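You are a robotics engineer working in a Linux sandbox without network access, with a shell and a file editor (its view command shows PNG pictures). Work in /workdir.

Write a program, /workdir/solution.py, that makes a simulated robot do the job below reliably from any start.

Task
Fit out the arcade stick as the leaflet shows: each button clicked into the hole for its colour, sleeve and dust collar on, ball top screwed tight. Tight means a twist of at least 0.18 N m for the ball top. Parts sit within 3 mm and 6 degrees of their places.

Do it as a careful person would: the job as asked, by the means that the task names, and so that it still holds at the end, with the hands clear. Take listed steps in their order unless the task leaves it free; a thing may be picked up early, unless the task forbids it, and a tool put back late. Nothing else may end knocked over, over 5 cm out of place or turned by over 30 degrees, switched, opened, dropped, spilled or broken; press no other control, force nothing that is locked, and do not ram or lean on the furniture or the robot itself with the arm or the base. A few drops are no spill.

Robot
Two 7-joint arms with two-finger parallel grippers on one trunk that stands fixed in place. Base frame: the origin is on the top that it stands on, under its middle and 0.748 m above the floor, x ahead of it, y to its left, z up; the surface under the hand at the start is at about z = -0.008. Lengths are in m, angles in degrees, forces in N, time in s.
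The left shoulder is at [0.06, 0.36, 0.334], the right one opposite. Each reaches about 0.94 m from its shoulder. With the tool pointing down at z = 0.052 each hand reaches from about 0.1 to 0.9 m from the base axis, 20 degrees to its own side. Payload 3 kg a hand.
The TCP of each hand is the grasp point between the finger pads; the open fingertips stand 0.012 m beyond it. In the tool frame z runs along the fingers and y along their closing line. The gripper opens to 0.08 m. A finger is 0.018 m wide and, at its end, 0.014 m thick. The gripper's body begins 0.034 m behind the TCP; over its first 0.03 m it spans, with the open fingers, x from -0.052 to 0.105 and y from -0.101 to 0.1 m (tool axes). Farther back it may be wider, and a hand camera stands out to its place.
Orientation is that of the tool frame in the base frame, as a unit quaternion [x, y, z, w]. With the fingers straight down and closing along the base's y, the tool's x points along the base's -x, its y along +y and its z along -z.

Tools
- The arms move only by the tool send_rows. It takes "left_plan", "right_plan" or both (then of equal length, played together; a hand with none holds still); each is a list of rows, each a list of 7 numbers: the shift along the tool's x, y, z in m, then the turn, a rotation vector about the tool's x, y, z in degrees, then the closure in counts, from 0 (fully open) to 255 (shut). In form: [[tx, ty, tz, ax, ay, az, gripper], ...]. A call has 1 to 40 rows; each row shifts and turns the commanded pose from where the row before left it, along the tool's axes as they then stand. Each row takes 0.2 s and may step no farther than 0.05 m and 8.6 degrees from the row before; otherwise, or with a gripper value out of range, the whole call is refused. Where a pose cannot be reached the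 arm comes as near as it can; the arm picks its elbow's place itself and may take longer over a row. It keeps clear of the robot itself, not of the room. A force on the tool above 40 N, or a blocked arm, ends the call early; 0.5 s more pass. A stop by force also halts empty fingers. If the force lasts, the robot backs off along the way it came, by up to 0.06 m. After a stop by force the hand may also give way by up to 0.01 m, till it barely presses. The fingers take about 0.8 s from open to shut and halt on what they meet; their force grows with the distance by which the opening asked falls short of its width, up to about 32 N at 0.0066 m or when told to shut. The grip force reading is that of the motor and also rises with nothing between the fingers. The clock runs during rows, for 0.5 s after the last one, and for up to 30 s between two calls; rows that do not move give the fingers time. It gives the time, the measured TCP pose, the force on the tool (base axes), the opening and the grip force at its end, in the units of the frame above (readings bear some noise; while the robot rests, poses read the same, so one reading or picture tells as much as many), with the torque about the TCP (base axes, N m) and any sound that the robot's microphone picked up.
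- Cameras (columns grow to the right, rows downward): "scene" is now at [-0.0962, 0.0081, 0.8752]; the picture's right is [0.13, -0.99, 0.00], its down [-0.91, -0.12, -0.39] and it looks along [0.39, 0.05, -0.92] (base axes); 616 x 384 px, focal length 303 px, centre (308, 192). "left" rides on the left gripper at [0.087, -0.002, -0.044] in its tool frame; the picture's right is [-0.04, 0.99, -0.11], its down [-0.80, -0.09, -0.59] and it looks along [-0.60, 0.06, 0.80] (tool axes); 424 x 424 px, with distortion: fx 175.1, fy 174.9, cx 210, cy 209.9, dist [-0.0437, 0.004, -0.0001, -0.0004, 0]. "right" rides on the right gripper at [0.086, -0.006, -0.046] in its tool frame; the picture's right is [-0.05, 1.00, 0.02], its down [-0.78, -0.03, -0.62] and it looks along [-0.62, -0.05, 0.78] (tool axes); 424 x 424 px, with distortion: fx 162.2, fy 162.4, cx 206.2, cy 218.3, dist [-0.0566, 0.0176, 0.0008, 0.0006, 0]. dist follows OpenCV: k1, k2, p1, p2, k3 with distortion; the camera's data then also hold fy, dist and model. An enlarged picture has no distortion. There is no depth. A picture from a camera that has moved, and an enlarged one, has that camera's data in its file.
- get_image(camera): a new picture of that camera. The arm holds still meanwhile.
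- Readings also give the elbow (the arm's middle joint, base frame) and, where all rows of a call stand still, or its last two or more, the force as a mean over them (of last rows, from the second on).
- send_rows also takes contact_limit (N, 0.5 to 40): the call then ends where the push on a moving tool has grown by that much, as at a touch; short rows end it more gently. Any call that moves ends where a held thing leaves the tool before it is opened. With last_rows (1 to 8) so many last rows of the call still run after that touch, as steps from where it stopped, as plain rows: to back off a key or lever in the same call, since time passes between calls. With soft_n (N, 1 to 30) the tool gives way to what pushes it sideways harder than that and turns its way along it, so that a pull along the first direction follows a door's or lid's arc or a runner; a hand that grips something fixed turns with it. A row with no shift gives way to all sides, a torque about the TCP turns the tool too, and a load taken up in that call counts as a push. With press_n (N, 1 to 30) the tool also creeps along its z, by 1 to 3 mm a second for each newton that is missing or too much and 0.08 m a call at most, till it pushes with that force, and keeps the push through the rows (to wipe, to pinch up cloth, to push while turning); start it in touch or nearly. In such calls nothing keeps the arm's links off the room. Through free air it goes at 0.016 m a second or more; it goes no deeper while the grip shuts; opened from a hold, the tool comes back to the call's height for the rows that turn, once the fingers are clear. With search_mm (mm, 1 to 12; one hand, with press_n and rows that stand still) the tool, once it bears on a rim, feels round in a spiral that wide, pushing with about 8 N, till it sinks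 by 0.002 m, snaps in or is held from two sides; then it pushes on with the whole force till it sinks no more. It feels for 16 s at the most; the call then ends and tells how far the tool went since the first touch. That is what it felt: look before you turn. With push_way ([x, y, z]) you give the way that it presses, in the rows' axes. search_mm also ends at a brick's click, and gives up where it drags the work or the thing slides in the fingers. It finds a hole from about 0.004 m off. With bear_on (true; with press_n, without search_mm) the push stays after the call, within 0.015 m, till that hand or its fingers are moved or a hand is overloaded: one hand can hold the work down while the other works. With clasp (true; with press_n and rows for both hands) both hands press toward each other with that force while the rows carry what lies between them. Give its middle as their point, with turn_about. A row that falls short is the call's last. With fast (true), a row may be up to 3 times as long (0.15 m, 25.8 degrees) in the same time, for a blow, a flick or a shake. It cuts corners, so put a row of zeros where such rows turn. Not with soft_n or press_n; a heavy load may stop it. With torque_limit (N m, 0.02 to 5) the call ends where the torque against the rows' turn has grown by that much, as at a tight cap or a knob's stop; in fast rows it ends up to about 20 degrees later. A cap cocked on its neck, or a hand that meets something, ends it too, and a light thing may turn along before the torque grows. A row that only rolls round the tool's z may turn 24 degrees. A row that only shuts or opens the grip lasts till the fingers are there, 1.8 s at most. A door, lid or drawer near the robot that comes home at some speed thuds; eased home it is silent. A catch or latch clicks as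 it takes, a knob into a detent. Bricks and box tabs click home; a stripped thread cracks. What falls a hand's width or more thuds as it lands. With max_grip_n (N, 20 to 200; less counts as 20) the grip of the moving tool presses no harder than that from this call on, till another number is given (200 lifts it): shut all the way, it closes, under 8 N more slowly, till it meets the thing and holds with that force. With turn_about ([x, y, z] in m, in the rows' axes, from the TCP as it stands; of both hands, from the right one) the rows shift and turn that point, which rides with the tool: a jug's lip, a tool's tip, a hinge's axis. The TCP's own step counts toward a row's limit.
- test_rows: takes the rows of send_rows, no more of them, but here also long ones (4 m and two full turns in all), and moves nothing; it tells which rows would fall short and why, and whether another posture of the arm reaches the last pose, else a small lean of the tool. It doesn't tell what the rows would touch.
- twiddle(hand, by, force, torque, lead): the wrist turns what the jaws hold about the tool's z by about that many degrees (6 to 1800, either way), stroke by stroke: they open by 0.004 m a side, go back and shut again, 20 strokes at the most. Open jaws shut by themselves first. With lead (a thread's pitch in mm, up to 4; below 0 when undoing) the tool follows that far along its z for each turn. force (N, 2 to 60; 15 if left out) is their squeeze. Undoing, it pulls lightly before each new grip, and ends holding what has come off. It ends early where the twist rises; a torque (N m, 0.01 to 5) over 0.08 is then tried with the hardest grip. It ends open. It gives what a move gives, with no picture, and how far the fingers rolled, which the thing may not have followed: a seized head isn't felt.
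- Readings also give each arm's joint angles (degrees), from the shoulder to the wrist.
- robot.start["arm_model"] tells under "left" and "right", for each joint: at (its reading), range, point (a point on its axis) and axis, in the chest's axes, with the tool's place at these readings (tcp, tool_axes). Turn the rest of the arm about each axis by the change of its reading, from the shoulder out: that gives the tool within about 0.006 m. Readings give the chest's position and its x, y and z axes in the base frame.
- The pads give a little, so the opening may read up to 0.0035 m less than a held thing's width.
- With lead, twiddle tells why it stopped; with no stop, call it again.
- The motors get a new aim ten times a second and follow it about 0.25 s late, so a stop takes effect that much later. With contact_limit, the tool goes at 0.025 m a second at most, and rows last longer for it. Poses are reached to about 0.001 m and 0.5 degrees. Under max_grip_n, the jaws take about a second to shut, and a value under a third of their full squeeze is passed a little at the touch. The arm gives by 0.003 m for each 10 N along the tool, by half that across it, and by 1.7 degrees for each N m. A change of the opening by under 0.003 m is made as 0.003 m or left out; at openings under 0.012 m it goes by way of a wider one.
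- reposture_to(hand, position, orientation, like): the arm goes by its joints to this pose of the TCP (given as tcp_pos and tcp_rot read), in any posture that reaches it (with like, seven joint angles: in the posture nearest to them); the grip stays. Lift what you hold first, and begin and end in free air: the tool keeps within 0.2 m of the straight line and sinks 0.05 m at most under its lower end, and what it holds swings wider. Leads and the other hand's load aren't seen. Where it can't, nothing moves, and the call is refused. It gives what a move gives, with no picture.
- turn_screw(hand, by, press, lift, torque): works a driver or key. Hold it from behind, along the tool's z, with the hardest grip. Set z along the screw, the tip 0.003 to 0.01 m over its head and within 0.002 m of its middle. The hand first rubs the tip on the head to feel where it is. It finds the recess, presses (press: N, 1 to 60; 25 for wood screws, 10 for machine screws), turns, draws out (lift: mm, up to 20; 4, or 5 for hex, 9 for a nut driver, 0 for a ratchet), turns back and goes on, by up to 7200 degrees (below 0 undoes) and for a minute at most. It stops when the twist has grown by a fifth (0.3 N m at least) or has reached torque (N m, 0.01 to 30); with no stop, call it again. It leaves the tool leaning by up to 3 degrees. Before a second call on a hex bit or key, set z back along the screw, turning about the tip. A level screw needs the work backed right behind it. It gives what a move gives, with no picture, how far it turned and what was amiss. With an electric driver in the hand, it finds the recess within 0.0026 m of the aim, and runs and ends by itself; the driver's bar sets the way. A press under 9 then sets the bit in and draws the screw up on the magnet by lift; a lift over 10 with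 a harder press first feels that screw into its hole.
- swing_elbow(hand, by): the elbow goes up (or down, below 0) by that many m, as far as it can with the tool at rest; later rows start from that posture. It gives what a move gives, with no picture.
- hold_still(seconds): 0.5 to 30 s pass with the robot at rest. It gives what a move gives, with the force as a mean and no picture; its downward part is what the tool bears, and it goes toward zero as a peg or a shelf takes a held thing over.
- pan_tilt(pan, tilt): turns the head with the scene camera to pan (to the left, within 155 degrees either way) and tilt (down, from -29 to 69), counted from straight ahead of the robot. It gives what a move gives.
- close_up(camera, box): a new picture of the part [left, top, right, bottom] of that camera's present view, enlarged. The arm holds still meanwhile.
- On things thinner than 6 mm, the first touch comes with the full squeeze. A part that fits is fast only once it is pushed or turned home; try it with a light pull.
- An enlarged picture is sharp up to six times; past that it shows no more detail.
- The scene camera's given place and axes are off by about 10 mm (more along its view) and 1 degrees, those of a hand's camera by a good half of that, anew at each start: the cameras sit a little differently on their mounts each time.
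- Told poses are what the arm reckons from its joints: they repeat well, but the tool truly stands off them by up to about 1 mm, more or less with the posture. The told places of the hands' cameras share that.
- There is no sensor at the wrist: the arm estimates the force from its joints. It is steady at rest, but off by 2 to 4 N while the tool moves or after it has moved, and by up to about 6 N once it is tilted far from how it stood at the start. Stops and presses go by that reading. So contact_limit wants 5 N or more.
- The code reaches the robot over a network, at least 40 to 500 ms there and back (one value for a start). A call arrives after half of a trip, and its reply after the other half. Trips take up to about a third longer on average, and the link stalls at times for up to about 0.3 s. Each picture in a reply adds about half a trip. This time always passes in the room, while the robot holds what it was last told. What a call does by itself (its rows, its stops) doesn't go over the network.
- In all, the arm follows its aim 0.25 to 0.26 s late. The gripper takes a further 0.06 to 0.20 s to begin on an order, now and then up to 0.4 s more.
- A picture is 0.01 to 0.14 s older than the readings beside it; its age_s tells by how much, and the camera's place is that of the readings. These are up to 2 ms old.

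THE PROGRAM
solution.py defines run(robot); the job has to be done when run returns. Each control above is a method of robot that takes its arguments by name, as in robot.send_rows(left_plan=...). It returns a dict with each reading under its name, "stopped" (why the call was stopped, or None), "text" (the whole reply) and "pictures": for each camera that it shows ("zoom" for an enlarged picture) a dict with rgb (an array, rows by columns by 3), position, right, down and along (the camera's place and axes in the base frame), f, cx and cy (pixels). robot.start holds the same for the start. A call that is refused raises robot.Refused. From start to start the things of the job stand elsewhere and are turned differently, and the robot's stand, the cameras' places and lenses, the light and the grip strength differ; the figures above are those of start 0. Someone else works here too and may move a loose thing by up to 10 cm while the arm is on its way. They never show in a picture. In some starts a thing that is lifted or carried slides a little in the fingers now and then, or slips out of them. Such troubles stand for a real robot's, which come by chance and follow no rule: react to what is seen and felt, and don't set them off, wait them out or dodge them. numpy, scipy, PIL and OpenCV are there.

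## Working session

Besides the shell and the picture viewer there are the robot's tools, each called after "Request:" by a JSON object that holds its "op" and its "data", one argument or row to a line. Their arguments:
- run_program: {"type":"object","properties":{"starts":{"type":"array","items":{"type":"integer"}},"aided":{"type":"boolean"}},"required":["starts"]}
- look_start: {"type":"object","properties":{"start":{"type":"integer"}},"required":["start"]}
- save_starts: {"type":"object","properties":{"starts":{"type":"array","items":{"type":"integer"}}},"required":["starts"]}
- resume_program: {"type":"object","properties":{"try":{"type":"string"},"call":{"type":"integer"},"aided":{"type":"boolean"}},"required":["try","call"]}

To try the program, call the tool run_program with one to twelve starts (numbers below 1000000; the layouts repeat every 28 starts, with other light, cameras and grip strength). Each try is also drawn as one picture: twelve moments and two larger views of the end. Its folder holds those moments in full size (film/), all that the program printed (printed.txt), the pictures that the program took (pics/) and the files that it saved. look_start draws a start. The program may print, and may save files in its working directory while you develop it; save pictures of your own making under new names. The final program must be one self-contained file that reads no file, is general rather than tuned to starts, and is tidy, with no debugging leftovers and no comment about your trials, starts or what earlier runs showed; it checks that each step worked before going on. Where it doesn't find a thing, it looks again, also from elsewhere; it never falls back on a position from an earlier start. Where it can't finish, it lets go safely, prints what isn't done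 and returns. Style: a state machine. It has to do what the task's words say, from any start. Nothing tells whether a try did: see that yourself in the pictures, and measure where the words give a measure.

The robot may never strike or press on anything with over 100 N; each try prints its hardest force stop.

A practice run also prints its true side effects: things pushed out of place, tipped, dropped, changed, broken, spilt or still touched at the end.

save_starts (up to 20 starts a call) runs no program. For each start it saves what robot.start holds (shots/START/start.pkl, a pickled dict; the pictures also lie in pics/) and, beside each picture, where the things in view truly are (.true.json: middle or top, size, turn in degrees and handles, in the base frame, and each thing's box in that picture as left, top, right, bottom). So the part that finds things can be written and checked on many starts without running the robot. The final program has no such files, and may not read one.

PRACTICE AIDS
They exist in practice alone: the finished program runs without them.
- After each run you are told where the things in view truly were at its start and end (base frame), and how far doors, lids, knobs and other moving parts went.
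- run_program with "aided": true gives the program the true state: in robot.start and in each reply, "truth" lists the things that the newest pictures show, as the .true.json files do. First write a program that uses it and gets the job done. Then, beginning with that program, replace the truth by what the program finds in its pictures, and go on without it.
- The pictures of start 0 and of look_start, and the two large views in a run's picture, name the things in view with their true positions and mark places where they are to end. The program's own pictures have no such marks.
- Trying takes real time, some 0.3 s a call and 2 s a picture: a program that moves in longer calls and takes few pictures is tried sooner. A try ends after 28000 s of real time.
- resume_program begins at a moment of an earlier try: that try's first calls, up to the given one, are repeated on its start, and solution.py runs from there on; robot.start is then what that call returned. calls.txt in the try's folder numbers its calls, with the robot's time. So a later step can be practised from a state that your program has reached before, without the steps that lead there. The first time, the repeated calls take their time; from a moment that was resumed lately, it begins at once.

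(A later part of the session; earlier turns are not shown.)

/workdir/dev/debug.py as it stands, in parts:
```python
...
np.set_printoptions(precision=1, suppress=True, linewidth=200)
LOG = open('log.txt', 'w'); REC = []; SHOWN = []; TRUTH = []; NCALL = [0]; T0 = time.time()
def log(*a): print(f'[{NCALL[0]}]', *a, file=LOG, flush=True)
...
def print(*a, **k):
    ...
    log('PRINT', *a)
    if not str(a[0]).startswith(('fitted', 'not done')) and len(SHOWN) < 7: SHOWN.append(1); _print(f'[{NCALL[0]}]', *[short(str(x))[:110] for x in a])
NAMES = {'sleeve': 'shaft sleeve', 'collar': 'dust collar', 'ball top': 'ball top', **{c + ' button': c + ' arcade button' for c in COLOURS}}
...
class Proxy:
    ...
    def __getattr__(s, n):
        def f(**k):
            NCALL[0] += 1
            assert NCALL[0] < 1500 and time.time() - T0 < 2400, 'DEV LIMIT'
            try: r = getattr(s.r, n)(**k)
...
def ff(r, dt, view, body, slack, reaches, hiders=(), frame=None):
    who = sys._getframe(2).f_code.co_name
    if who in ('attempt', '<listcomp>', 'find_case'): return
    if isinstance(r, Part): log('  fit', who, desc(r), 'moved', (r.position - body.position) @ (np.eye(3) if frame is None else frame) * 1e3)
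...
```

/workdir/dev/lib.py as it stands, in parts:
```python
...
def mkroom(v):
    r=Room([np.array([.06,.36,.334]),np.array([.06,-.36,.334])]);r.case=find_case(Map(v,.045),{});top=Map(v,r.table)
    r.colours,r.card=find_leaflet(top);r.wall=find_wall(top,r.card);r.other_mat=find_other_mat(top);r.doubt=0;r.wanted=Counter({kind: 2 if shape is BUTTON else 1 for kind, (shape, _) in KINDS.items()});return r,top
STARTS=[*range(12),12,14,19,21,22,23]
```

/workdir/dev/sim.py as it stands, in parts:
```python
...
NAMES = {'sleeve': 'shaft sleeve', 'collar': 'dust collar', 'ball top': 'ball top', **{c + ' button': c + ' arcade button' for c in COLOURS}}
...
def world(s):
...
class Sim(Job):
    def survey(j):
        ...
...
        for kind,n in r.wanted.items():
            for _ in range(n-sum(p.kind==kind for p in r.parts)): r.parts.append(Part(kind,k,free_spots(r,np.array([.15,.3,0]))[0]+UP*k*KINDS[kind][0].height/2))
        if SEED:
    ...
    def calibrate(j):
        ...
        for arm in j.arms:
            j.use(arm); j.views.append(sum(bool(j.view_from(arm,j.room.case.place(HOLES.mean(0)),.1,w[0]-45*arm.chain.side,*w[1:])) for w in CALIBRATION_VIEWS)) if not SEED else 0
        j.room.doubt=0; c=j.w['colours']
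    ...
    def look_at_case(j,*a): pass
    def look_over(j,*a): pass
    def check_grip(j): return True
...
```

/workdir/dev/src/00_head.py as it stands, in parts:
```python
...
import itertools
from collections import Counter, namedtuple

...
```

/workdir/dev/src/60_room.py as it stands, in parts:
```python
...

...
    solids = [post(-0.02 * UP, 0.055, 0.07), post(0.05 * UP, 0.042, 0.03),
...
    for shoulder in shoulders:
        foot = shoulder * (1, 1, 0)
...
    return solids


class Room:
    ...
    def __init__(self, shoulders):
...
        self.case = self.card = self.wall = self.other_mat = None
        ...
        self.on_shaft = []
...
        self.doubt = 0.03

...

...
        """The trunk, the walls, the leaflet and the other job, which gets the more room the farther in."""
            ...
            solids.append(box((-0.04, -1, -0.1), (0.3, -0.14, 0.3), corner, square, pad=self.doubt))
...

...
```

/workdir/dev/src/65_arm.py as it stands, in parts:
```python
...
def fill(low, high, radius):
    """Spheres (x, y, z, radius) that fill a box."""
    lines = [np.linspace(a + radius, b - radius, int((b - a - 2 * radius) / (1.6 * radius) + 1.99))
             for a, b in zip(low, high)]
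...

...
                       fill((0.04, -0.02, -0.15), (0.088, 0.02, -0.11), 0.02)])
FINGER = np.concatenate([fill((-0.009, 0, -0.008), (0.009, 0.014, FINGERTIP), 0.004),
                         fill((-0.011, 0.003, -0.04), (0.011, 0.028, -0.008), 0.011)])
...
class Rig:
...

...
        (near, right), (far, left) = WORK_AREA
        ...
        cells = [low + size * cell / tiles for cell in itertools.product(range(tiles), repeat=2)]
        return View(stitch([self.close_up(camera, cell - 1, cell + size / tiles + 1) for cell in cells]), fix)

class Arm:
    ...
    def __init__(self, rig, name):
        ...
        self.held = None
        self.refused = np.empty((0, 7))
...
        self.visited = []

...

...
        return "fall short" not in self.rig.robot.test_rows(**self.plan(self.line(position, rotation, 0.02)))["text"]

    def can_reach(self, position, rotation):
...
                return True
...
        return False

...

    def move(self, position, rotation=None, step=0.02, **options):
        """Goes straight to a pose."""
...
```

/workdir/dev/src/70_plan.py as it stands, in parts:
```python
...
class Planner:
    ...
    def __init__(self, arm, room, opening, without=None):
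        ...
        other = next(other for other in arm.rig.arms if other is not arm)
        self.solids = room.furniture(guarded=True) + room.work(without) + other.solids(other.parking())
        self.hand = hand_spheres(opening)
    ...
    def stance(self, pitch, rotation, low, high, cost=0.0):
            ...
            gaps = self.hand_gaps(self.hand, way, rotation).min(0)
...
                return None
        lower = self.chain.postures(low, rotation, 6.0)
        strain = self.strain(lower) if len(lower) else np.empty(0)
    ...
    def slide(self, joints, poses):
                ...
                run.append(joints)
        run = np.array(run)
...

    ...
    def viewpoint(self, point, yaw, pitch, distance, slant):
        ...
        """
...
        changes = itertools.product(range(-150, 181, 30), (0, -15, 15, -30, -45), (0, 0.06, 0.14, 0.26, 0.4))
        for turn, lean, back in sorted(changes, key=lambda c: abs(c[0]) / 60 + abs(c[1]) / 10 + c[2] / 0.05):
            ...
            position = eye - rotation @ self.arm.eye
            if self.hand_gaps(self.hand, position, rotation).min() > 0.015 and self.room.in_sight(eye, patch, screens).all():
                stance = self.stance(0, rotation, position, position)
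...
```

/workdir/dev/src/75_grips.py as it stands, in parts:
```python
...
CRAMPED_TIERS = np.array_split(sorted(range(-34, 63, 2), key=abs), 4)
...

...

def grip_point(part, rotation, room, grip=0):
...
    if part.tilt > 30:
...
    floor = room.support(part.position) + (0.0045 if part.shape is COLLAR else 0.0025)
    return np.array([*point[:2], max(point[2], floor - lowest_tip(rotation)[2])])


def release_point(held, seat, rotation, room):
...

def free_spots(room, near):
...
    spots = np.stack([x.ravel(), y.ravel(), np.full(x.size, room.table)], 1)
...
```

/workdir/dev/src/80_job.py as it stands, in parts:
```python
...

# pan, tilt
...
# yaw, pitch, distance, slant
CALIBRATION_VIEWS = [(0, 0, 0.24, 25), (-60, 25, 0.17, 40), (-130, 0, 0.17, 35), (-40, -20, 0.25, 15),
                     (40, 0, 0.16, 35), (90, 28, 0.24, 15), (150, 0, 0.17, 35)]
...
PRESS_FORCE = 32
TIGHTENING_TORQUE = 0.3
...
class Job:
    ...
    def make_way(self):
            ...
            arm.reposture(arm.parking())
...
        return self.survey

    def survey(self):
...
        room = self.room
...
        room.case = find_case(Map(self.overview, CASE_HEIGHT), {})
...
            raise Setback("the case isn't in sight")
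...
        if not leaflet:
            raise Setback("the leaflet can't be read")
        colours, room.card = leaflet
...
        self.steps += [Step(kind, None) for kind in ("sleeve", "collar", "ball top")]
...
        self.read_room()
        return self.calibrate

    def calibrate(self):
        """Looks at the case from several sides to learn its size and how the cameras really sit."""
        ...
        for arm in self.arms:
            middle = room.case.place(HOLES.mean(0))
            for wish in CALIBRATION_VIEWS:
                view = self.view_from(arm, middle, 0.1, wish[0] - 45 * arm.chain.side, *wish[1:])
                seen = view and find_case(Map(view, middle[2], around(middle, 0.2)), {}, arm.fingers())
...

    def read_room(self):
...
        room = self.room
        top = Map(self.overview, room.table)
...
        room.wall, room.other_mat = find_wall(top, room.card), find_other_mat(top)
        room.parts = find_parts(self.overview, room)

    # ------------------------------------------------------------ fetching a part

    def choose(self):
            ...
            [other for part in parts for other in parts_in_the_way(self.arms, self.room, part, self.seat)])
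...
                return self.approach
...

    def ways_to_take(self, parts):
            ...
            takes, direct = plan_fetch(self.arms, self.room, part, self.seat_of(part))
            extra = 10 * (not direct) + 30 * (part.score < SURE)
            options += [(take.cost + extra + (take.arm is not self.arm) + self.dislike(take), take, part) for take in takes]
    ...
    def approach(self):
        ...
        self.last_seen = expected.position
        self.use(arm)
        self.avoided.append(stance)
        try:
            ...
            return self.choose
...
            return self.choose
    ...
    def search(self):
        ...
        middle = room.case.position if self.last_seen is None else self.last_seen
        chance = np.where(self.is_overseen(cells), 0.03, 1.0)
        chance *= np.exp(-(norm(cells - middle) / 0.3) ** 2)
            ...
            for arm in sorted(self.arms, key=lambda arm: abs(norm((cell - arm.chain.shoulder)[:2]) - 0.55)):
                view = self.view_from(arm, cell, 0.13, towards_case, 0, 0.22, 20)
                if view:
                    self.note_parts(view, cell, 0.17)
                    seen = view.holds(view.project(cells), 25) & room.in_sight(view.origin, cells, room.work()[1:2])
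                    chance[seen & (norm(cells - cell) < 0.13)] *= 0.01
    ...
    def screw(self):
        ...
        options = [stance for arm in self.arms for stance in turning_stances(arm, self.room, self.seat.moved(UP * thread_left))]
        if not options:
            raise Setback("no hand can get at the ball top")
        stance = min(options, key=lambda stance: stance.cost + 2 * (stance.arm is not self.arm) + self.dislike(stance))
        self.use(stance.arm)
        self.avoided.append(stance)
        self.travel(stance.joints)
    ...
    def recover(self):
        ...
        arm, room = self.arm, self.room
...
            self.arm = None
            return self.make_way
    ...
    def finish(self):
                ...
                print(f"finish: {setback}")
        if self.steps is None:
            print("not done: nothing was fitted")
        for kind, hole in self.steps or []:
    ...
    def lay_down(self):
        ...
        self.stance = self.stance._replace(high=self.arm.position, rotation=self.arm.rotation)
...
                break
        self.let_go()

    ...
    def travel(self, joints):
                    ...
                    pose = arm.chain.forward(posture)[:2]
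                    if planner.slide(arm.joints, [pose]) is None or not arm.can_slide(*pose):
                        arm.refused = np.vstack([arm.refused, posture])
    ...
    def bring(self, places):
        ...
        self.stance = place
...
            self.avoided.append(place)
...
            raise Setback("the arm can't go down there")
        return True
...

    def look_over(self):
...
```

View /workdir/dev/t.png

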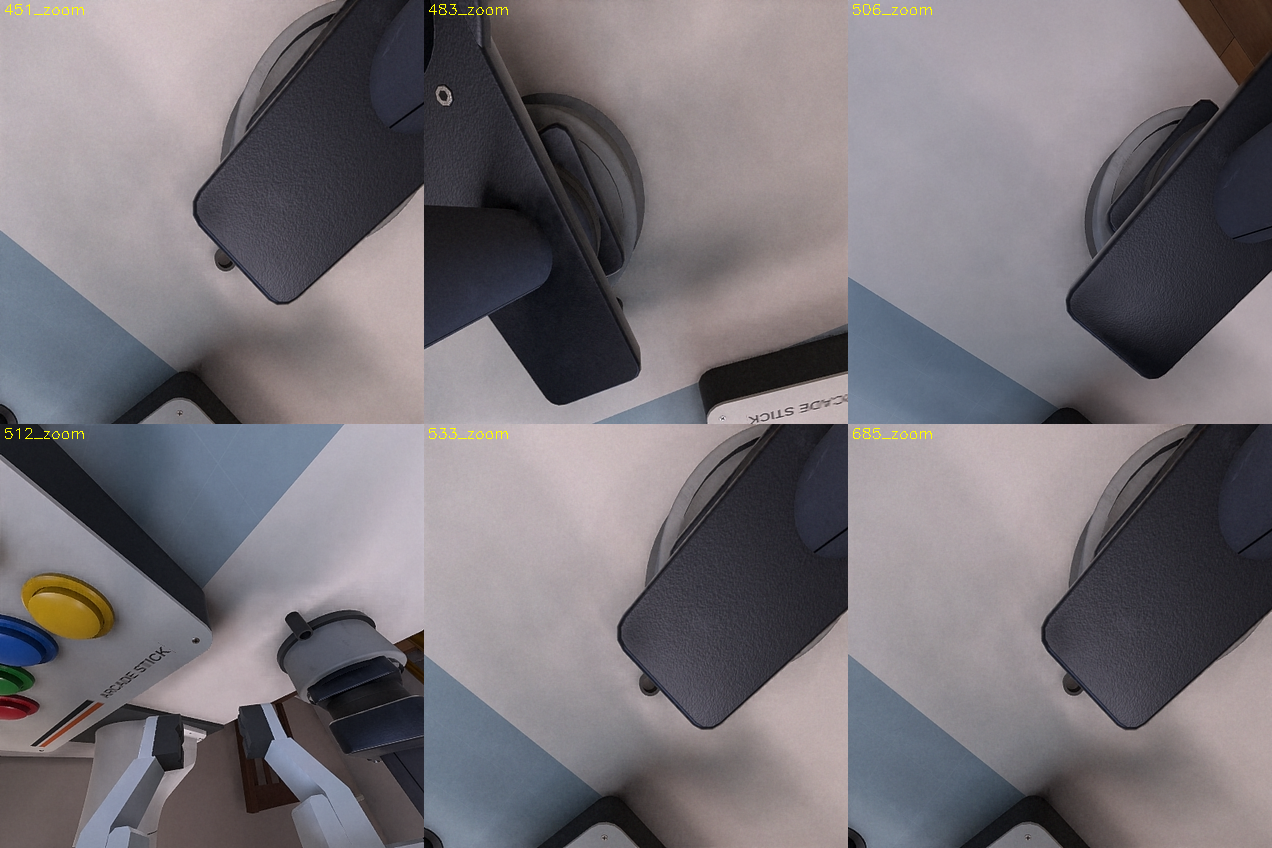

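```bash
cd /workdir/dev; cp -r src /tmp/src_before_ctx5; python - <<'E'
from ed import F
with F('60') as f:
    f.func('trunk','''
def trunk(shoulders, guarded):
    """The robot's mast and the pedestals of its arms; guarded adds the distance that the robot keeps from these."""
    solids = [post(-0.02 * UP, 0.055, 0.07), post(0.05 * UP, 0.042, 0.03),
              box((-0.04, -0.025, 0.08), (0.071, 0.025, 0.1), corner=0.008), post(0.1 * UP, 0.022, 0.9, spin([0, 1, 0], -0.22))]
    for shoulder in shoulders:
        foot = shoulder * (1, 1, 0)
        solids += [box((-0.155, -0.092, -0.02), (0.075, 0.092, 0.02), foot, corner=0.045, pad=0.011 * guarded),
                   box((-0.14, -0.072, 0), (0.07, 0.072, 0.1), foot, corner=0.065, pad=0.022 * guarded),
                   post(foot, 0.058, 0.2, pad=0.014 * guarded)]
    return solids
''')
    f.sub("self.trunk = trunk(shoulders)","self.trunks = {guarded: trunk(shoulders, guarded) for guarded in (False, True)}")
    f.sub("def furniture(self):","def furniture(self, guarded=False):")
    f.sub("return self.trunk + solids","return self.trunks[guarded] + solids")
    f.sub("        self.wanted = {kind: 2 if shape is BUTTON else 1 for kind, (shape, _) in KINDS.items()}\n","        self.wanted = Counter()\n")
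with F('00') as f: f.sub("import namedtuple","import Counter, namedtuple")
with F('65') as f:
    a=f.s.index("PALM = "); b=f.s.index("FINGER = ")
    f.s=f.s[:a]+'''PALM = np.concatenate([fill((-0.022, -0.103, -0.0535), (0.022, 0.103, -0.0335), 0.01),
                       fill((-0.023, -0.104, -0.102), (0.023, 0.104, -0.038), 0.023),
                       fill((-0.033, -0.06, -0.125), (0.033, 0.06, -0.059), 0.033),
                       fill((-0.055, -0.02, -0.1), (-0.015, 0.02, -0.034), 0.02),
                       fill((0.02, -0.023, -0.085), (0.11, 0.023, -0.032), 0.014),
                       fill((0.04, -0.02, -0.15), (0.088, 0.02, -0.11), 0.02)])
'''+f.s[b:]
    f.sub("1 + int(np.ceil((b - a - 2 * radius) / (1.6 * radius))))","int((b - a - 2 * radius) / (1.6 * radius) + 1.99))")
    f.sub('''        self.refused = np.empty((0, 7))
''','''        self.refused = np.empty((0, 7))
        self.out_of_reach = []
''')
    f.method('can_reach','''
    def can_slide(self, position, rotation):
        """Whether the robot would go to a pose in a straight line."""
        return "fall short" not in self.rig.robot.test_rows(**self.plan(self.line(position, rotation, 0.02)))["text"]

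    def can_reach(self, position, rotation):
        """Whether the robot has any posture for a pose."""
        if not self.fell_short(position, rotation):
            if "no clear posture" not in self.rig.robot.test_rows(**self.plan([(position, rotation)]))["text"]:
                return True
            self.out_of_reach.append((position, rotation))
        return False

    def fell_short(self, position, rotation):
        """Whether a pose much like this one has proved out of reach."""
        return any(norm(position - place) < 0.0025 and angle_between(rotation, axes) < 6 for place, axes in self.out_of_reach)
''')
    f.sub('''    def overview(self, tiles=3):
        """A sharp view of the work area from the scene camera."""
        whole = View(self.robot.get_image(camera="scene")["pictures"]["scene"])''','''    def overview(self, camera, fix, tiles=3):
        """A sharp view of the work area."""
        whole = View(self.robot.get_image(camera=camera)["pictures"][camera])''')
    f.sub('''self.close_up("scene", cell - 1, cell + size / tiles + 1) for cell in cells]), self.scene_fix)''','''self.close_up(camera, cell - 1, cell + size / tiles + 1) for cell in cells]), fix)''')
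with F('70') as f:
    f.sub("room.furniture() + room.work(without)","room.furniture(guarded=True) + room.work(without)")
    f.sub('''            if gaps.min() < 0.0015:
                return None
        lower''','''            if gaps.min() < 0.0015 or self.arm.fell_short(low, rotation):
                return None
        lower''')
    f.sub('''        return np.array(run) if self.is_clear(np.array(run)) else None''','''        run = np.array(run)
        return run if np.isfinite(self.strain(run[-1:])) and self.is_clear(run) else None''')
    f.sub('''        changes = itertools.product(range(-150''','''        screens, patch = self.room.work()[1:2], point + np.vstack([circle(0.02, 6), 0 * UP])
        patch = patch[distances(patch, self.room.furniture() + screens).min(1) > 0.004]
        changes = itertools.product(range(-150''')
    f.sub("self.room.in_sight(eye, point, self.room.work()[1:2]):","self.room.in_sight(eye, patch, screens).all():")
with F('75') as f:
    f.sub("RIGHTING_PITCHES = (55, 50, 45, 35, -25, -20, -10)","RIGHTING_PITCHES = (62, 58, 54, 50, 45, 35, 20, 0, -12, -20, -25, -30)")
    f.func('grip_point','''
def grip_point(part, rotation, room, grip=0):
    """Where the TCP goes to take a part; one that is to be turned over is taken with the very tips."""
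    rise, back = part.scale * part.shape.grips[grip] - part.height / 2, 0.003 * grip * np.array([1, 1, 0])
    if part.tilt > 30:
        rise, back = min(rise, 0.0065) if part.tilt < 135 else 0.003 - part.height / 2, 0.004 + 0.002 * grip
    point = part.position + part.axis * rise - back * rotation[:, 2]
    floor = room.support(part.position) + (0.0045 if part.shape is COLLAR else 0.0025)
    return np.array([*point[:2], max(point[2], floor - lowest_tip(rotation)[2])])
''')
    f.func('free_spots','''
def free_spots(room, near):
    """Places on the top with room all round them, the near and roomy ones first."""
    x, y = np.meshgrid(np.arange(0.14, 0.6, 0.04), np.arange(-0.3, 0.6, 0.04))
    spots = np.stack([x.ravel(), y.ravel(), np.full(x.size, room.table)], 1)
    to_furniture = distances(spots, room.furniture(guarded=True)).min(1)
    gaps = np.minimum(distances(spots, room.work()[1:]).min(1), to_furniture)
    order = np.argsort(norm(spots - near) - 5 * np.minimum(gaps, 0.1) - 3 * np.minimum(to_furniture, 0.18))
    return spots[order][gaps[order] > 0.04]
''')
with F('80') as f:
    f.sub('''# yaw, pitch, distance, slant
''','''# pan, tilt
HEAD_POSES = [(0, 66), (14, 60), (-8, 69), (24, 55)]
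# yaw, pitch, distance, slant
''')
    f.sub('''self.rig.act("pan_tilt", pan=0, tilt=66)''','''pan, tilt = HEAD_POSES[self.tries % len(HEAD_POSES)]
        self.rig.act("pan_tilt", pan=pan, tilt=tilt)''')
    f.method('survey','''
    def survey(self):
        """Finds the case and reads the leaflet, with the hand cameras if the scene camera can't."""
        room = self.room
        self.overview = self.rig.overview("scene", np.zeros(6))
        room.case = find_case(Map(self.overview, CASE_HEIGHT), {})
        if not room.case:
            raise Setback("the case isn't in sight")
        views = itertools.chain([self.overview], (self.rig.overview(arm.name, arm.fix) for arm in self.arms))
        leaflet = next(filter(None, (find_leaflet(Map(view, room.table)) for view in views)), None)
        if not leaflet:
            raise Setback("the leaflet can't be read")
        colours, room.card = leaflet
        self.steps = [Step(f"{colours[hole]} button", hole) for hole in HOLE_ORDER]
        self.steps += [Step(kind, None) for kind in ("sleeve", "collar", "ball top")]
        room.wanted = Counter(step.kind for step in self.steps)
        self.read_room()
        return self.calibrate
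''')
    f.sub('''            self.use(arm)
            middle = room''','''            middle = room''')
    f.sub("self.view_from(middle, 0.1,","self.view_from(arm, middle, 0.1,")
    f.sub('''        colours = self.read_room()
        self.steps = [Step(f"{colours[hole]} button", hole) for hole in (3, 2, 1, 0, 7, 6, 5, 4)]
        self.steps += [Step(kind, None) for kind in ("sleeve", "collar", "ball top")]
        return self.choose''','''        self.read_room()
        self.tries = 0
        return self.choose''')
    f.sub("PRESS_FORCE = 32","HOLE_ORDER = (3, 2, 1, 0, 7, 6, 5, 4)\nPRESS_FORCE = 32")
    f.method('read_room','''
    def read_room(self):
        """Enters what the overview shows into the room."""
        room = self.room
        top = Map(self.overview, room.table)
        _, room.card = find_leaflet(top) or (None, room.card)
        room.wall, room.other_mat = find_wall(top, room.card), find_other_mat(top)
        room.parts = find_parts(self.overview, room)
''')
    f.sub('''        if not options:
            return self.recover
        _, self.stance, self.part = min(options, key=lambda option: option[0])
        return self.approach
''','''        for _, stance, part in sorted(options, key=lambda option: option[0])[:12]:
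            if stance.arm.can_reach(stance.low, stance.rotation):
                self.stance, self.part = stance, part
                return self.approach
        return self.choose if options else self.recover
''')
    f.sub("extra = 20 * (not direct)","extra = 10 * (not direct)")
    f.sub("        if not arm.can_reach(low, stance.rotation):","        if not arm.can_slide(low, stance.rotation):")
    f.sub('''                self.use(arm)
                view = self.view_from(cell,''','''                view = self.view_from(arm, cell,''')
    f.sub('''        screens = room.work()[1:2] + [solid for arm in self.arms for solid in arm.solids(arm.joints)]
''','')
    f.sub("np.where(room.in_sight(self.overview.origin, cells, screens), 0.03, 1.0)","np.where(self.is_overseen(cells), 0.03, 1.0)")
    f.sub("room.in_sight(view.origin, cells, screens[:1])","room.in_sight(view.origin, cells, room.work()[1:2])")
    f.sub("        if self.steps is None:\n            self.arm = None","        if room.doubt:\n            self.arm = None")
    f.sub('''        while self.arm.position[2] > self.room.table and not self.arm.feel(self.arm.position - 0.05 * UP, 0.003):
            pass
''','''        for level in np.arange(self.arm.position[2], self.room.table, -0.05):
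            if self.arm.feel(np.array([*self.stance.high[:2], level - 0.05]), 0.003):
                break
''')
    f.sub("or not arm.can_reach(*pose):","or not arm.can_slide(*pose):")
    f.sub('''        if not arm.can_reach(place.low, place.rotation):
            self.avoided.append(place)
''','''        if not arm.can_slide(place.low, place.rotation):
            self.avoided.append(place)
            arm.out_of_reach.append((place.low, place.rotation))
''')
    f.method('look_over','''
    def look_over(self):
        """Parks the arms and finds the case and the loose parts anew from above."""
        room = self.room
        self.use(None)
        self.overview = self.rig.overview("scene", self.rig.scene_fix)
        self.follow_case(find_case(Map(self.overview, room.case.position[2]), room.case.fitted), self.overview)
        hidden = [part for part in room.parts if not self.is_overseen(part.position + circle(part.radius + 0.01, 8)).all()]
        room.parts = surest(find_parts(self.overview, room) + hidden, room.wanted)

    def is_overseen(self, points):
        """Whether the scene camera sees points past the case and the parked arms."""
        screens = self.room.work()[1:2] + [solid for arm in self.arms for solid in arm.solids(arm.parking())]
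        return self.room.in_sight(self.overview.origin, points, screens)
''')
    f.method('view_from','''
    def view_from(self, arm, point, radius, *wish):
        """A close-up of a point from about the wished side, or None if the arm can't see it."""
        joints = Planner(arm, self.room, FULL_OPENING).viewpoint(point + UP * (0.005 + self.room.doubt), *wish)
        if joints is None:
            return None
        self.use(arm)
        try:
            self.travel(joints)
        except Refusal:
            return None
        return arm.look(point, radius)
''')
with F('/workdir/dev/sim.py') as f:
    f.sub("        for kind,n in r.wanted.items():\n","        r.wanted=Counter({kind: 2 if shape is BUTTON else 1 for kind, (shape, _) in KINDS.items()})\n        if j.s in HID and not any(p.kind=='sleeve' for p in r.parts): r.parts.append(Part('sleeve',k,[*HID[j.s],r.table+k*.0128]))\n        for kind,n in r.wanted.items():\n")
    f.sub("HID={0:(.16,.29),4:(.2,.35),7:(.18,.3)}","HID={0:(.076,.003),7:(.189,.372)}")
    f.sub("j.view_from(j.room","j.view_from(arm,j.room")
with F('/workdir/dev/lib.py') as f:
    f.sub("r.doubt=0;return","r.doubt=0;r.wanted=Counter({kind: 2 if shape is BUTTON else 1 for kind, (shape, _) in KINDS.items()});return")
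E
python - <<'E'
import json,glob
for s in (4,):
    for f in glob.glob(f'/workdir/shots/{s}/pics/*.true.json'):
        d=json.load(open(f)); d=d if isinstance(d,list) else d.get('things',d)
        print(f[-22:],[(t['name'],t.get('centre')) for t in d if 'sleeve' in t['name']])
E
grep -a -i -m3 "sleeve" ../runs/025_start4/*.txt | cut -c1-200
OMP_NUM_THREADS=1 V=1 python sim.py 0 4 2>&1 | grep -v "insert" | cut -c1-150
```

```text
cs/000_scene.true.json []
cs/000_right.true.json []
ics/000_left.true.json []
../runs/025_start4/log.txt:[182]   found sleeve [239.5  -6.9   3.6] tilt 0.0 s 0.61 
../runs/025_start4/log.txt:[221]   found sleeve [239.5 287.4  -2.8] tilt 90.0 s 0.67 
../runs/025_start4/log.txt:[253]   found sleeve [249.5 291.9  -2.8] tilt 90.0 s 0.67 
   choose yellow button -> approach right c4.3 p0 [0.082 0.079 0.017] tilt 0
   choose green button -> approach right c2.3 p0 [0.486 0.04  0.017] tilt 0
   choose blue button -> approach right c6.8 p-15 [0.171 0.262 0.017] tilt 0
   choose red button -> approach right c2.5 p0 [0.261 0.003 0.017] tilt 0
   choose blue button -> approach left c7.6 p10 [0.344 0.465 0.017] tilt 0
   choose red button -> approach right c7.7 p0 [0.476 0.185 0.017] tilt 0
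   choose yellow button -> approach left c10.4 p15 [0.409 0.439 0.017] tilt 0
   choose green button -> approach left c7.6 p0 [ 0.161 -0.023  0.017] tilt 0
   choose sleeve -> approach left c10.1 p-15 [0.22  0.54  0.015] tilt 0
   choose collar -> approach right c7.1 p10 [0.489 0.26  0.008] tilt 0
   choose ball top -> approach right c3.7 p0 [0.45  0.112 0.011] tilt 0
   choose [] -> finish right c2.8 p0 [0.331 0.315 0.097] tilt 0
   choose green button -> approach right c3.6 p0 [0.406 0.325 0.018] tilt 0
   choose red button -> approach right c2.1 p0 [ 0.528 -0.144  0.018] tilt 0
   choose yellow button -> approach right c2.1 p0 [0.401 0.072 0.018] tilt 0
   choose blue button -> approach right c5.2 p0 [ 0.216 -0.052  0.018] tilt 0
   choose yellow button -> approach left c5.8 p0 [ 0.245 -0.143  0.018] tilt 0
   choose blue button -> approach left c9.2 p20 [ 0.197 -0.118  0.018] tilt 0
   choose green button -> approach right c8.9 p-10 [0.066 0.173 0.018] tilt 0
   choose red button -> approach right c6.4 p20 [0.336 0.422 0.018] tilt 0
   choose sleeve -> recover right c1.6 p0 [0.238 0.192 0.067] tilt 0
   SEARCH 0 Step(kind='sleeve', hole=None) [(array([0.076, 0.003, 0.005]), 0)]
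   choose sleeve -> recover right c1.6 p0 [0.238 0.192 0.067] tilt 0
   SEARCH 0 Step(kind='sleeve', hole=None) [(array([0.076, 0.003, 0.005]), 0)]
   not done: sleeve
   not done: collar
   not done: ball top
```

```bash
cd /workdir/dev; cat t_tight.py; cat > /tmp/a.py <<'E'
import sys; sys.path.insert(0,'/workdir/dev')
from t_tight import *
E

```

```text
from sim import *
from builtins import print as _print
def mk(s):
    r=Fake(s); j=Sim(r); r.job=j; j.w=world(s); j.s=s; j.survey(); j.room.doubt=0; return j
def scan(j,part,lift=0,op=None):
    room=j.room; out=[]
    for arm in j.arms:
        P=Planner(arm,room,op or approach_opening(part),without=part)
        for pitch in range(-40,61,10):
            for yaw in range(0,360,5):
                R=tool_down(yaw,pitch); low=grip_point(part,R,room)+lift*UP; high=np.array([*low[:2],room.case.position[2]+CARRY_HEIGHT])
                g0=P.hand_gaps(P.hand,low,R); g=P.hand_gaps(P.hand,np.linspace(low,high,8),R).min(0)
                if g0.min()<-.002: continue
                q=arm.chain.postures(low,R,4)
                if not len(q): continue
                a=P.arm_gaps(q); b=a[a.min(1).argmax()]
                out.append((min(g.min(),b.min()-.005),arm.name,pitch,yaw,'low',round(g0.min()*1e3,1),g0.argmin(),'way',round(g.min()*1e3,1),g.argmin(),'arm',round(b.min()*1e3,1),b.argmin()))
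    for o in sorted(out,reverse=True)[:6]: _print('  ',*o[1:])
if __name__=='__main__':
    j=mk(10); j.room.case.fitted={h:'red' for h in (3,2,1,0,7)}
    p=min(j.room.parts,key=lambda p:norm(p.position-(.124,.015,0))); _print('10'); scan(j,p); _print('10 lift'); scan(j,p,.006)
    p.position[:2]=(.09,.02); j.room.parts=[p]; j.room.case.position[0]+=.03; _print('25'); scan(j,p); _print('25 lift'); scan(j,p,.006,.036)
    j=mk(2); j.room.case.fitted={h:'red' for h in range(8)}
    p=[p for p in j.room.parts if p.kind=='sleeve'][0]; j.room.parts=[p]; _print('2'); scan(j,p)
```

```bash
cd /workdir/dev; cat > t2.py <<'E'
from t_tight import *
from builtins import print
j=mk(0); room=j.room; room.case.fitted={h:'red' for h in range(8)}
part=[p for p in room.parts if p.kind=='sleeve'][0]; room.parts=[part]
print(room.case.rim()[::6].round(3))
for arm in j.arms:
  P=Planner(arm,room,approach_opening(part)-.007,without=part); out=[]
  for grip in range(3):
    for pitch in range(-34,63,2):
        for yaw in range(0,360,5):
            R=tool_down(yaw,pitch); low=grip_point(part,R,room,grip); high=np.array([*low[:2],room.case.position[2]+CARRY_HEIGHT])
            g0=P.hand_gaps(P.hand,low,R)
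            if g0.min()<-.002: continue
            g=P.hand_gaps(P.hand,np.linspace(low,high,8),R).min(0)
            g2=max((P.hand_gaps(P.hand,np.linspace(low,high-a*R[:,2]*(1,1,0),8),R).min(),a) for a in(.03,.06,.1))
            q=arm.chain.postures(low,R,4)
            if not len(q): continue
            out.append((round(g0.min()*1e3,1),int(g0.argmin()),arm.name,grip,pitch,yaw,'way',round(g.min()*1e3,1),'slant',round(g2[0]*1e3,1),g2[1],'strain',P.strain(q).min().round(1)))
  for o in sorted(out,reverse=True)[:8]: print(*o)
E
OMP_NUM_THREADS=1 python t2.py
```

```text
[[0.326 0.024 0.044]
 [0.366 0.312 0.044]
 [0.197 0.341 0.044]
 [0.157 0.053 0.044]]
-0.3 2 left 2 56 0 way -3.5 slant -0.3 0.1 strain 1.9
-0.6 18 left 2 58 355 way -5.1 slant -0.6 0.1 strain 1.7
-0.6 2 left 2 56 355 way -5.2 slant -0.6 0.1 strain 1.5
-0.6 2 left 2 56 5 way -4.7 slant -0.6 0.1 strain 2.4
-0.9 2 left 2 56 10 way -5.9 slant -0.9 0.06 strain 2.8
-1.6 2 left 2 54 0 way -3.6 slant -1.6 0.1 strain 1.7
-1.7 18 left 2 58 0 way -3.3 slant -1.7 0.1 strain 2.2
-1.7 2 left 2 54 355 way -5.3 slant -1.7 0.1 strain 1.3
-0.3 2 right 2 56 0 way -3.5 slant -0.3 0.1 strain 1.9
-0.6 18 right 2 58 355 way -5.1 slant -0.6 0.1 strain 1.8
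-0.6 2 right 2 56 355 way -5.2 slant -0.6 0.1 strain 1.6
-0.6 2 right 2 56 5 way -4.7 slant -0.6 0.1 strain 2.3
-0.9 2 right 2 56 10 way -5.9 slant -0.9 0.06 strain 2.6
-1.6 2 right 2 54 0 way -3.6 slant -1.6 0.1 strain 1.7
-1.7 18 right 2 58 0 way -3.3 slant -1.7 0.1 strain 2.2
-1.7 2 right 2 54 355 way -5.3 slant -1.7 0.1 strain 1.4
```

```bash
cd /workdir/dev; cat > exp/e28.py <<'E'

def run(robot):
    import pickle
    j = Job(robot); j.make_way(); arm=j.arms[1]; out=[]
    eye=robot.get_image(camera='scene')['pictures']['scene']['position']
    c=np.array([.36,-.05,.3]); d=unit(eye-c); s=unit(np.cross(UP,d)); u=np.cross(d,s)
    for tag,Rs,at in (('y',[np.stack([np.cross(y,z),y,z],1) for y in (d,-d) for z in (-u,unit(-u+s),unit(-u-s),s,-s)],(.04,0,-.04)),
                      ('x',[np.stack([x,np.cross(z,x),z],1) for x in (d,) for z in (-u,unit(-u+s),unit(-u-s),s,-s)],(0,0,-.034)),
                      ('z',[np.stack([x,np.cross(d,x),d],1) for x in (u,-u,s,-s)],(.02,0,-.034))):
        best=[]
        for R in Rs:
            Q=arm.chain.postures(c-R@at,R,2)
            best+=[(np.abs(q-arm.joints)@LEVERS,tuple(q)) for q in Q if arm.chain.forward(q)[2][4:,2].min()>.17 and arm.chain.forward(q)[2][:,0].max()<.6]
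        for _,q in sorted(best)[:40:8]:
            try: arm.reposture(np.array(q))
            except Setback as e: continue
            w=View(robot.get_image(camera='scene')['pictures']['scene']); p=w.project(c); size=w.size/3.2
            out.append((tag,j.rig.close_up('scene',p-size/2,p+size/2),arm.position,arm.rotation,arm.opening)); break
        arm.reposture(arm.parking())
    pickle.dump(out,open('hand.pkl','wb')); print([o[0] for o in out])
E
./build.sh exp/e28.py
```

```text
1984 lines
```

Request:
{"op": "run_program", "data": {
  "starts": [0],
  "aided": true
}}

```text
start 0: the program ran to its end; ended at 21 s after 15 calls; force stops 0; side effects: none; picture: runs/027_start0/film.png
truly, at the start (base frame, m): arcade stick case middle [0.261, 0.182, 0.036], turned -96.0 degrees; dust collar middle [0.323, -0.047, -0.002], turned -154.0 degrees; blue arcade button middle [0.196, -0.118, 0.006], turned -100.0 degrees; yellow arcade button middle [0.245, -0.143, 0.006], turned -38.0 degrees; red arcade button middle [0.336, 0.422, 0.006], turned -64.0 degrees; green arcade button middle [0.066, 0.173, 0.006], turned -55.0 degrees; red arcade button middle [0.528, -0.144, 0.006], turned -119.0 degrees; green arcade button middle [0.406, 0.325, 0.006], turned 104.0 degrees; blue arcade button middle [0.216, -0.052, 0.006], turned -68.0 degrees; yellow arcade button middle [0.401, 0.072, 0.006], turned 177.0 degrees; ball top middle [0.43, -0.033, 0.009], turned 144.0 degrees; arcade stick leaflet middle [0.563, 0.325, 0.124], turned -87.0 degrees; dust filter middle [0.403, -0.217, -0.004], turned -90.0 degrees; dust filter middle [0.311, -0.216, -0.004], turned -77.0 degrees; white fan middle [0.429, -0.304, -0.001], turned -81.0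 degrees; speed knob middle [0.466, -0.363, 0.001], turned 59.0 degrees
truly, at the end (base frame, m): arcade stick case middle [0.261, 0.182, 0.036], turned -96.0 degrees; dust collar middle [0.323, -0.047, -0.002], turned -154.0 degrees; blue arcade button middle [0.196, -0.118, 0.006], turned -100.0 degrees; yellow arcade button middle [0.245, -0.143, 0.006], turned -38.0 degrees; red arcade button middle [0.336, 0.422, 0.006], turned -64.0 degrees; green arcade button middle [0.066, 0.173, 0.006], turned -55.0 degrees; red arcade button middle [0.528, -0.144, 0.006], turned -119.0 degrees; green arcade button middle [0.406, 0.325, 0.006], turned 104.0 degrees; blue arcade button middle [0.216, -0.052, 0.006], turned -68.0 degrees; yellow arcade button middle [0.401, 0.072, 0.006], turned 177.0 degrees; ball top middle [0.43, -0.033, 0.009], turned 144.0 degrees
['y', 'x']
```

```bash
cd /workdir/dev; rm -f t.png; cat > t3.py <<'E'
from lib import *
out=pickle.load(open('../runs/027_start0/hand.pkl','rb')); ims=[]
for tag,pic_,p,R,op in out:
    v=View(pic_); ax=0 if tag=='y' else 1
    a,z=np.meshgrid(np.arange(-.115,.125,.0003),np.arange(-.17,.03,.0003))
    P=p+a[...,None]*R[:,ax]+z[...,None]*R[:,2]
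    im=(255*(sample(v.picture['rgb'],v.project(P))/255.)**.6).astype(np.uint8)
    for g in np.arange(-.16,.125,.02):
        cv2.line(im,(int((g+.115)/.0003),0),(int((g+.115)/.0003),12),(255,0,0),1); cv2.putText(im,'%d'%round(g*1e3),(int((g+.115)/.0003)-12,26),0,.4,(255,0,0))
        cv2.line(im,(0,int((g+.17)/.0003)),(12,int((g+.17)/.0003)),(255,0,0),1); cv2.putText(im,'%d'%round(g*1e3),(14,int((g+.17)/.0003)+4),0,.4,(255,0,0))
    S=hand_spheres(op); m=np.zeros(a.shape,np.uint8)
    for s in S: cv2.circle(m,(int((s[ax]+.115)/.0003),int((s[2]+.17)/.0003)),int(s[3]/.0003),1,-1)
    cv2.drawContours(im,cv2.findContours(m,cv2.RETR_EXTERNAL,1)[0],-1,(0,255,255),1); ims.append(im)
mont(ims,2)
E
python t3.py
```

```text
(no output)
```

View /workdir/dev/t.png

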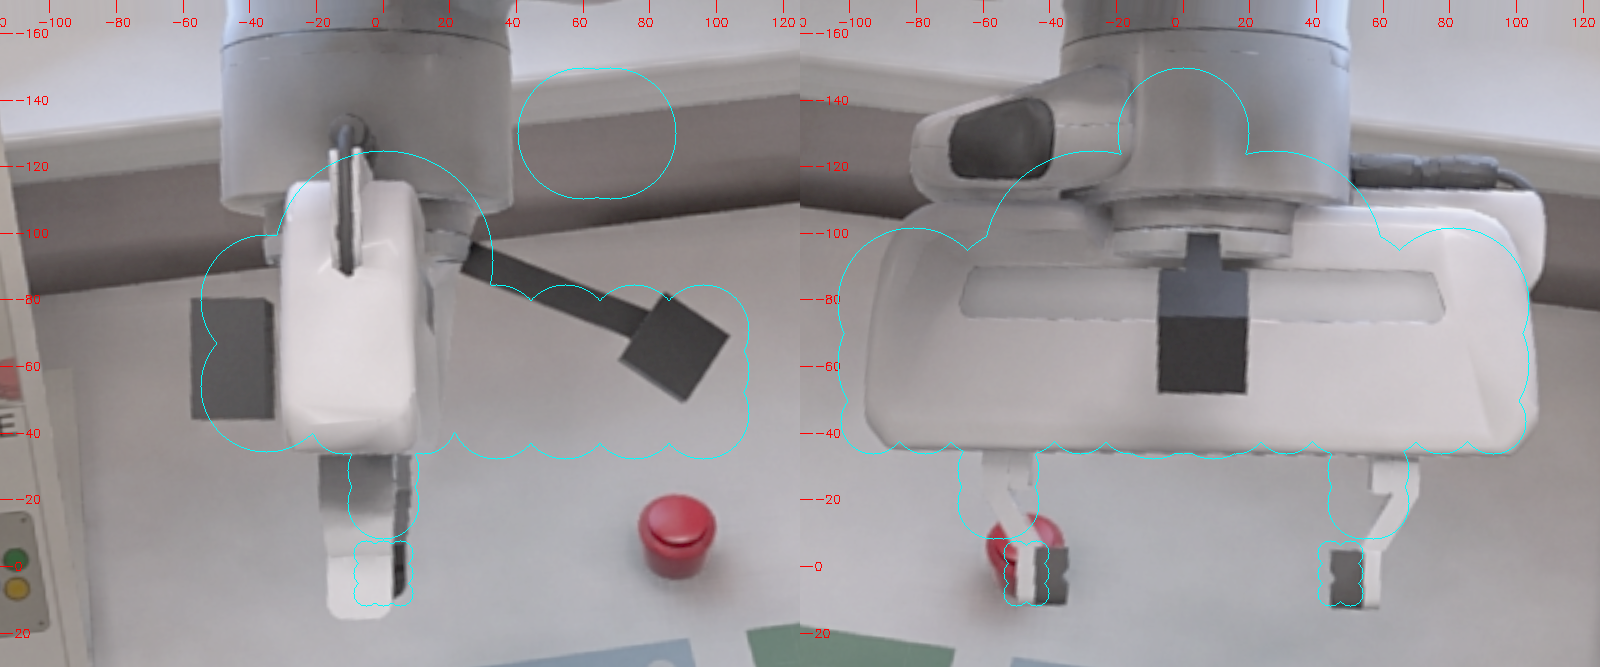

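```bash
cd /workdir/dev; python - <<'E'
from ed import F
with F('65') as f:
    a=f.s.index("PALM = "); b=f.s.index("FINGER = ")
    f.s=f.s[:a]+'''PALM = np.concatenate([fill((-0.021, -0.103, -0.0535), (0.021, 0.103, -0.0335), 0.01),
                       fill((-0.023, -0.104, -0.108), (0.023, 0.104, -0.038), 0.023),
                       fill((-0.033, -0.095, -0.155), (0.033, 0.095, -0.089), 0.033),
                       fill((-0.033, -0.05, -0.12), (0.033, 0.05, -0.054), 0.033),
                       fill((-0.054, -0.022, -0.054), (-0.044, 0.022, -0.044), 0.005),
                       fill((-0.055, -0.023, -0.085), (-0.027, 0.023, -0.044), 0.014)])
HAND_CAMERA = np.array([(0.092, 0, -0.066, 0.023), (0.062, 0, -0.081, 0.011), (0.043, 0, -0.088, 0.011)])
'''+f.s[b:]
    f.sub("np.concatenate([PALM, finger,","np.concatenate([PALM, HAND_CAMERA, finger,")
with F('70') as f: f.sub("(0.075, 0, -0.055)","(0.075, 0, -0.068)")
with F('75') as f:
    f.sub("range(-34, 63, 2)","range(-39, 64, 3)")
    f.sub("-12, -20, -25, -30)","-15, -25, -30, -35)")
    f.func('stances','''
def stances(planner, pitches, aim, hover, yaws=range(0, 360, 15), watched=None, slants=(0,)):
    """Stances at aim(rotation), the best first; the camera should see the watched point from above them.

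    slants are the ways up that may be tried: how far the hand draws back along its fingers as it rises.
    """
    found, room = [], planner.room
    for pitch, yaw in itertools.product(pitches, yaws):
        rotation = tool_down(yaw, pitch)
        low = aim(rotation)
        highs = [np.array([*(low - slant * rotation[:, 2])[:2], max(hover, low[2] + 0.025)]) for slant in slants]
        stance = planner.stance(pitch, rotation, low, highs, (pitch / 20) ** 2)
        if stance and watched is not None:
            seen = room.in_sight(stance.high + rotation @ planner.arm.eye, watched + circle(0.012, 6), room.work()[1:2])
            stance = stance._replace(cost=stance.cost + 6 * (1 - seen.mean()) + 20 * (not seen.any()))
        found += [stance] if stance else []
    return sorted(found, key=stance_cost)
''')
    f.sub("CARRY_HEIGHT, yaws, watched)]","CARRY_HEIGHT, yaws, watched, (0.12, 0.06, 0) if cramped else (0,))]")
with F('70') as f:
    f.sub('''    def stance(self, pitch, rotation, low, high, cost=0.0):
        """The best posture for going straight down from high to low and back, or None."""
        for way in (low[None], np.linspace(low, high, 6)):
            gaps = self.hand_gaps(self.hand, way, rotation).min(0)
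            if gaps.min() < 0.0015 or self.arm.fell_short(low, rotation):
                return None
''','''    def stance(self, pitch, rotation, low, highs, cost=0.0):
        """The best posture for going to low and back, from the first of highs that has a clear line, or None."""
        if self.hand_gaps(self.hand, low, rotation).min() < LEAST_GAP or self.arm.fell_short(low, rotation):
            return None
        for high in highs:
            gaps = self.hand_gaps(self.hand, np.linspace(low, high, 7), rotation).min(0)
            if gaps.min() >= LEAST_GAP:
                break
        else:
            return None
''')
    f.sub("self.stance(0, rotation, position, position)","self.stance(0, rotation, position, [position])")
    f.sub("LEVERS = np","LEAST_GAP = 0.0015\nLEVERS = np")
with F('80') as f:
    f.sub("high=np.array([*low[:2], stance.high[2]]))","high=stance.high + (low - stance.low) * (1, 1, 0))")
    f.sub('''        arm.move(np.array([*stance.low[:2], min(over, stance.high[2])]), stance.rotation, step=0.012)
''','''        way = stance.high - stance.low
        arm.move(stance.low + way * min(1.0, (over - stance.low[2]) / way[2]), stance.rotation, step=0.012)
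''')
E
OMP_NUM_THREADS=1 V=1 python sim.py 0 25 10 2 2>&1 | grep -v "insert" | grep -v " p0 \| p-\?[12][05] " | cut -c1-150
```

```text
   choose yellow button -> approach right c16.7 p40 [0.09  0.021 0.018] tilt 0
25 ok [7, 7] calls 317 (0.0016, 'carry') {'set_down': 0, 'screw': 1, 'stroke': 17, 'recover': 0} 25s
   choose sleeve -> approach right c14.5 p39 [0.078 0.003 0.02 ] tilt 0
   choose sleeve -> approach left c21.2 p-18 [0.04  0.068 0.024] tilt 0
10 ok [7, 7] calls 359 (0.0017, 'grasp') {'set_down': 0, 'screw': 1, 'stroke': 18, 'recover': 0} 92s
```

```bash
cd /workdir/dev; python - <<'E'
from ed import F
with F('80') as f:
    f.sub("-0.55 * limit, limit)) for limit in range(10, 70, 6)}","-0.62 * limit, limit)) for limit in range(8, 68, 4)}")
    f.sub('''        standing.score = SURE
        room.parts.append(standing)
''','''        self.note_parts(arm.look(spot, 0.08), spot, 0.09)
''')
with F('55') as f:
    f.func('recognise','''
def recognise(kind, scale, view, pixel, level, hiders, uneven=False):
    """The way of resting on a level that explains the patch at a pixel best; on uneven ground, at any tilt."""
    def attempts(tilts, slack, doubt):
        for tilt in tilts:
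            for heading in range(0, 360, 45 if tilt % 180 else 360):
                part = fit(view, resting(kind, scale, view, pixel, level, tilt, heading), slack, (0.01, 0.003, 0.001), hiders)
                part.score -= doubt + 0.5 * (not true_to_colour(view, part))
                yield part

    flat, free, found = (0.01, 0.01, 0.0005, 0, 0, 30), (0.01, 0.01, 0.005, 15, 15, 30), []
    for way in [([0], flat, 0), (KINDS[kind][0].rests, flat, 0.1), (range(30, 181, 30) if uneven else [], free, 0.15)]:
        found += attempts(*way)
        if max(part.score for part in found) > 0.8:
            break
    return max(found, key=lambda part: part.score)
''')
    f.sub('''            if case.covers(view.on_level(pixel, plate + shape.height / 2)) and gaps.min() > 0.008:
                ways.append((plate, hiders))
''','''            taken = gaps[[*case.fitted, -1]] if shape is BUTTON else gaps
            if case.covers(view.on_level(pixel, plate + shape.height / 2)) and taken.min() > 0.008:
                ways.append((plate, hiders, shape is BUTTON))
''')
E
cat > exp/drop.py <<'E'

# ---- DEV: practice drops
MOST_TRIES = 9; LIMITS[:] = 2500, 3000
_carry, _finish, DONE, RNG = Job.carry, Job.finish, set(), [None]
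def carry(j):
    arm = j.arm; RNG[0] = RNG[0] or np.random.default_rng([DROPSEED, int(j.room.case.position[0] * 1e2)])
    if len(j.steps) in DONE or arm.held.kind != j.steps[0].kind or len(j.steps) not in DROPS: return _carry(j)
    DONE.add(len(j.steps)); P = Planner(arm, j.room, arm.opening)
    for u in [RNG[0].uniform(*DROPU), .5, .25, 0]:
        to = arm.position + u * (j.seat.position - arm.position) * (1, 1, 0) + .01 * UP
        if P.slide(arm.joints, [(to, arm.rotation)]) is not None: break
    poses = arm.line(to, None, .012); poses = [poses[0]] * (4 - len(poses)) + poses
    plan = arm.plan(poses); rows = plan[arm.name + '_plan']
    for r in rows[-3:]: r[6] = 255 * (1 - (arm.opening + .006) / .08)
    j.rig.act('send_rows', **plan); arm.aim = poses[-1]; arm.play([arm.aim] * 3)
    raise Setback('DROP')
def finish(j):
    if not j.steps or j.room.doubt: return _finish(j)
    print('SKIPPED', j.steps[0])
    if j.arm and j.arm.held: j.lay_down()
    j.steps.pop(0); j.tries, j.avoided, j.last_seen, j.fasten = 0, [], None, None
    return j.choose
Job.carry, Job.finish = carry, finish
def lo(r, dt, j):
    log('TRUTH', [(t['name'][:6], np.round(np.array(t['centre']) * 1e3).tolist(), t['tilt']) for t in TRUTH if t['name'] == NAMES[j.steps[0].kind]], 'plate %.0f' % (j.room.case.position[2] * 1e3))
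wrapf(Job, 'look_over', lo)
_cal = Job.calibrate
def calibrate(j):
    r = _cal(j); j.steps = [s for i, s in enumerate(j.steps) if 11 - i in DROPS]; DROPS[:] = range(12); return r
Job.calibrate = calibrate
E
python - <<'E'
import sys; sys.path.insert(0,'/workdir/dev')
from ed import F
with F('/workdir/dev/debug.py') as f:
    f.sub("NCALL[0] < 1500 and time.time() - T0 < 2400","NCALL[0] < LIMITS[0] and time.time() - T0 < LIMITS[1]")
    f.sub("NCALL = [0];","NCALL = [0]; LIMITS = [1500, 2400];")
    f.sub("('fitted', 'not done')","('fitted', 'not done', 'carry: DROP')")
    f.sub("'attempt', ","'attempts', ")
E
printf '\nDROPSEED=1; DROPU=(.3,1.0); DROPS=list(range(12))\n' > /tmp/d.py; ./build.sh debug exp/drop.py /tmp/d.py; OMP_NUM_THREADS=1 python sim.py 0 2 1 3 2>&1 | cut -c1-150
```

```text
2097 lines
2 ok [7, 7] calls 343 (0.002, 'insert') {'set_down': 0, 'screw': 1, 'stroke': 17, 'recover': 0} 34s
0 ok [7, 7] calls 328 (0.0022, 'insert') {'set_down': 0, 'screw': 1, 'stroke': 17, 'recover': 0} 41s
1 ok [7, 7] calls 336 (0.0017, 'insert') {'set_down': 0, 'screw': 1, 'stroke': 17, 'recover': 0} 30s
3 ok [7, 7] calls 332 (0.0022, 'insert') {'set_down': 0, 'screw': 1, 'stroke': 17, 'recover': 0} 26s
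```

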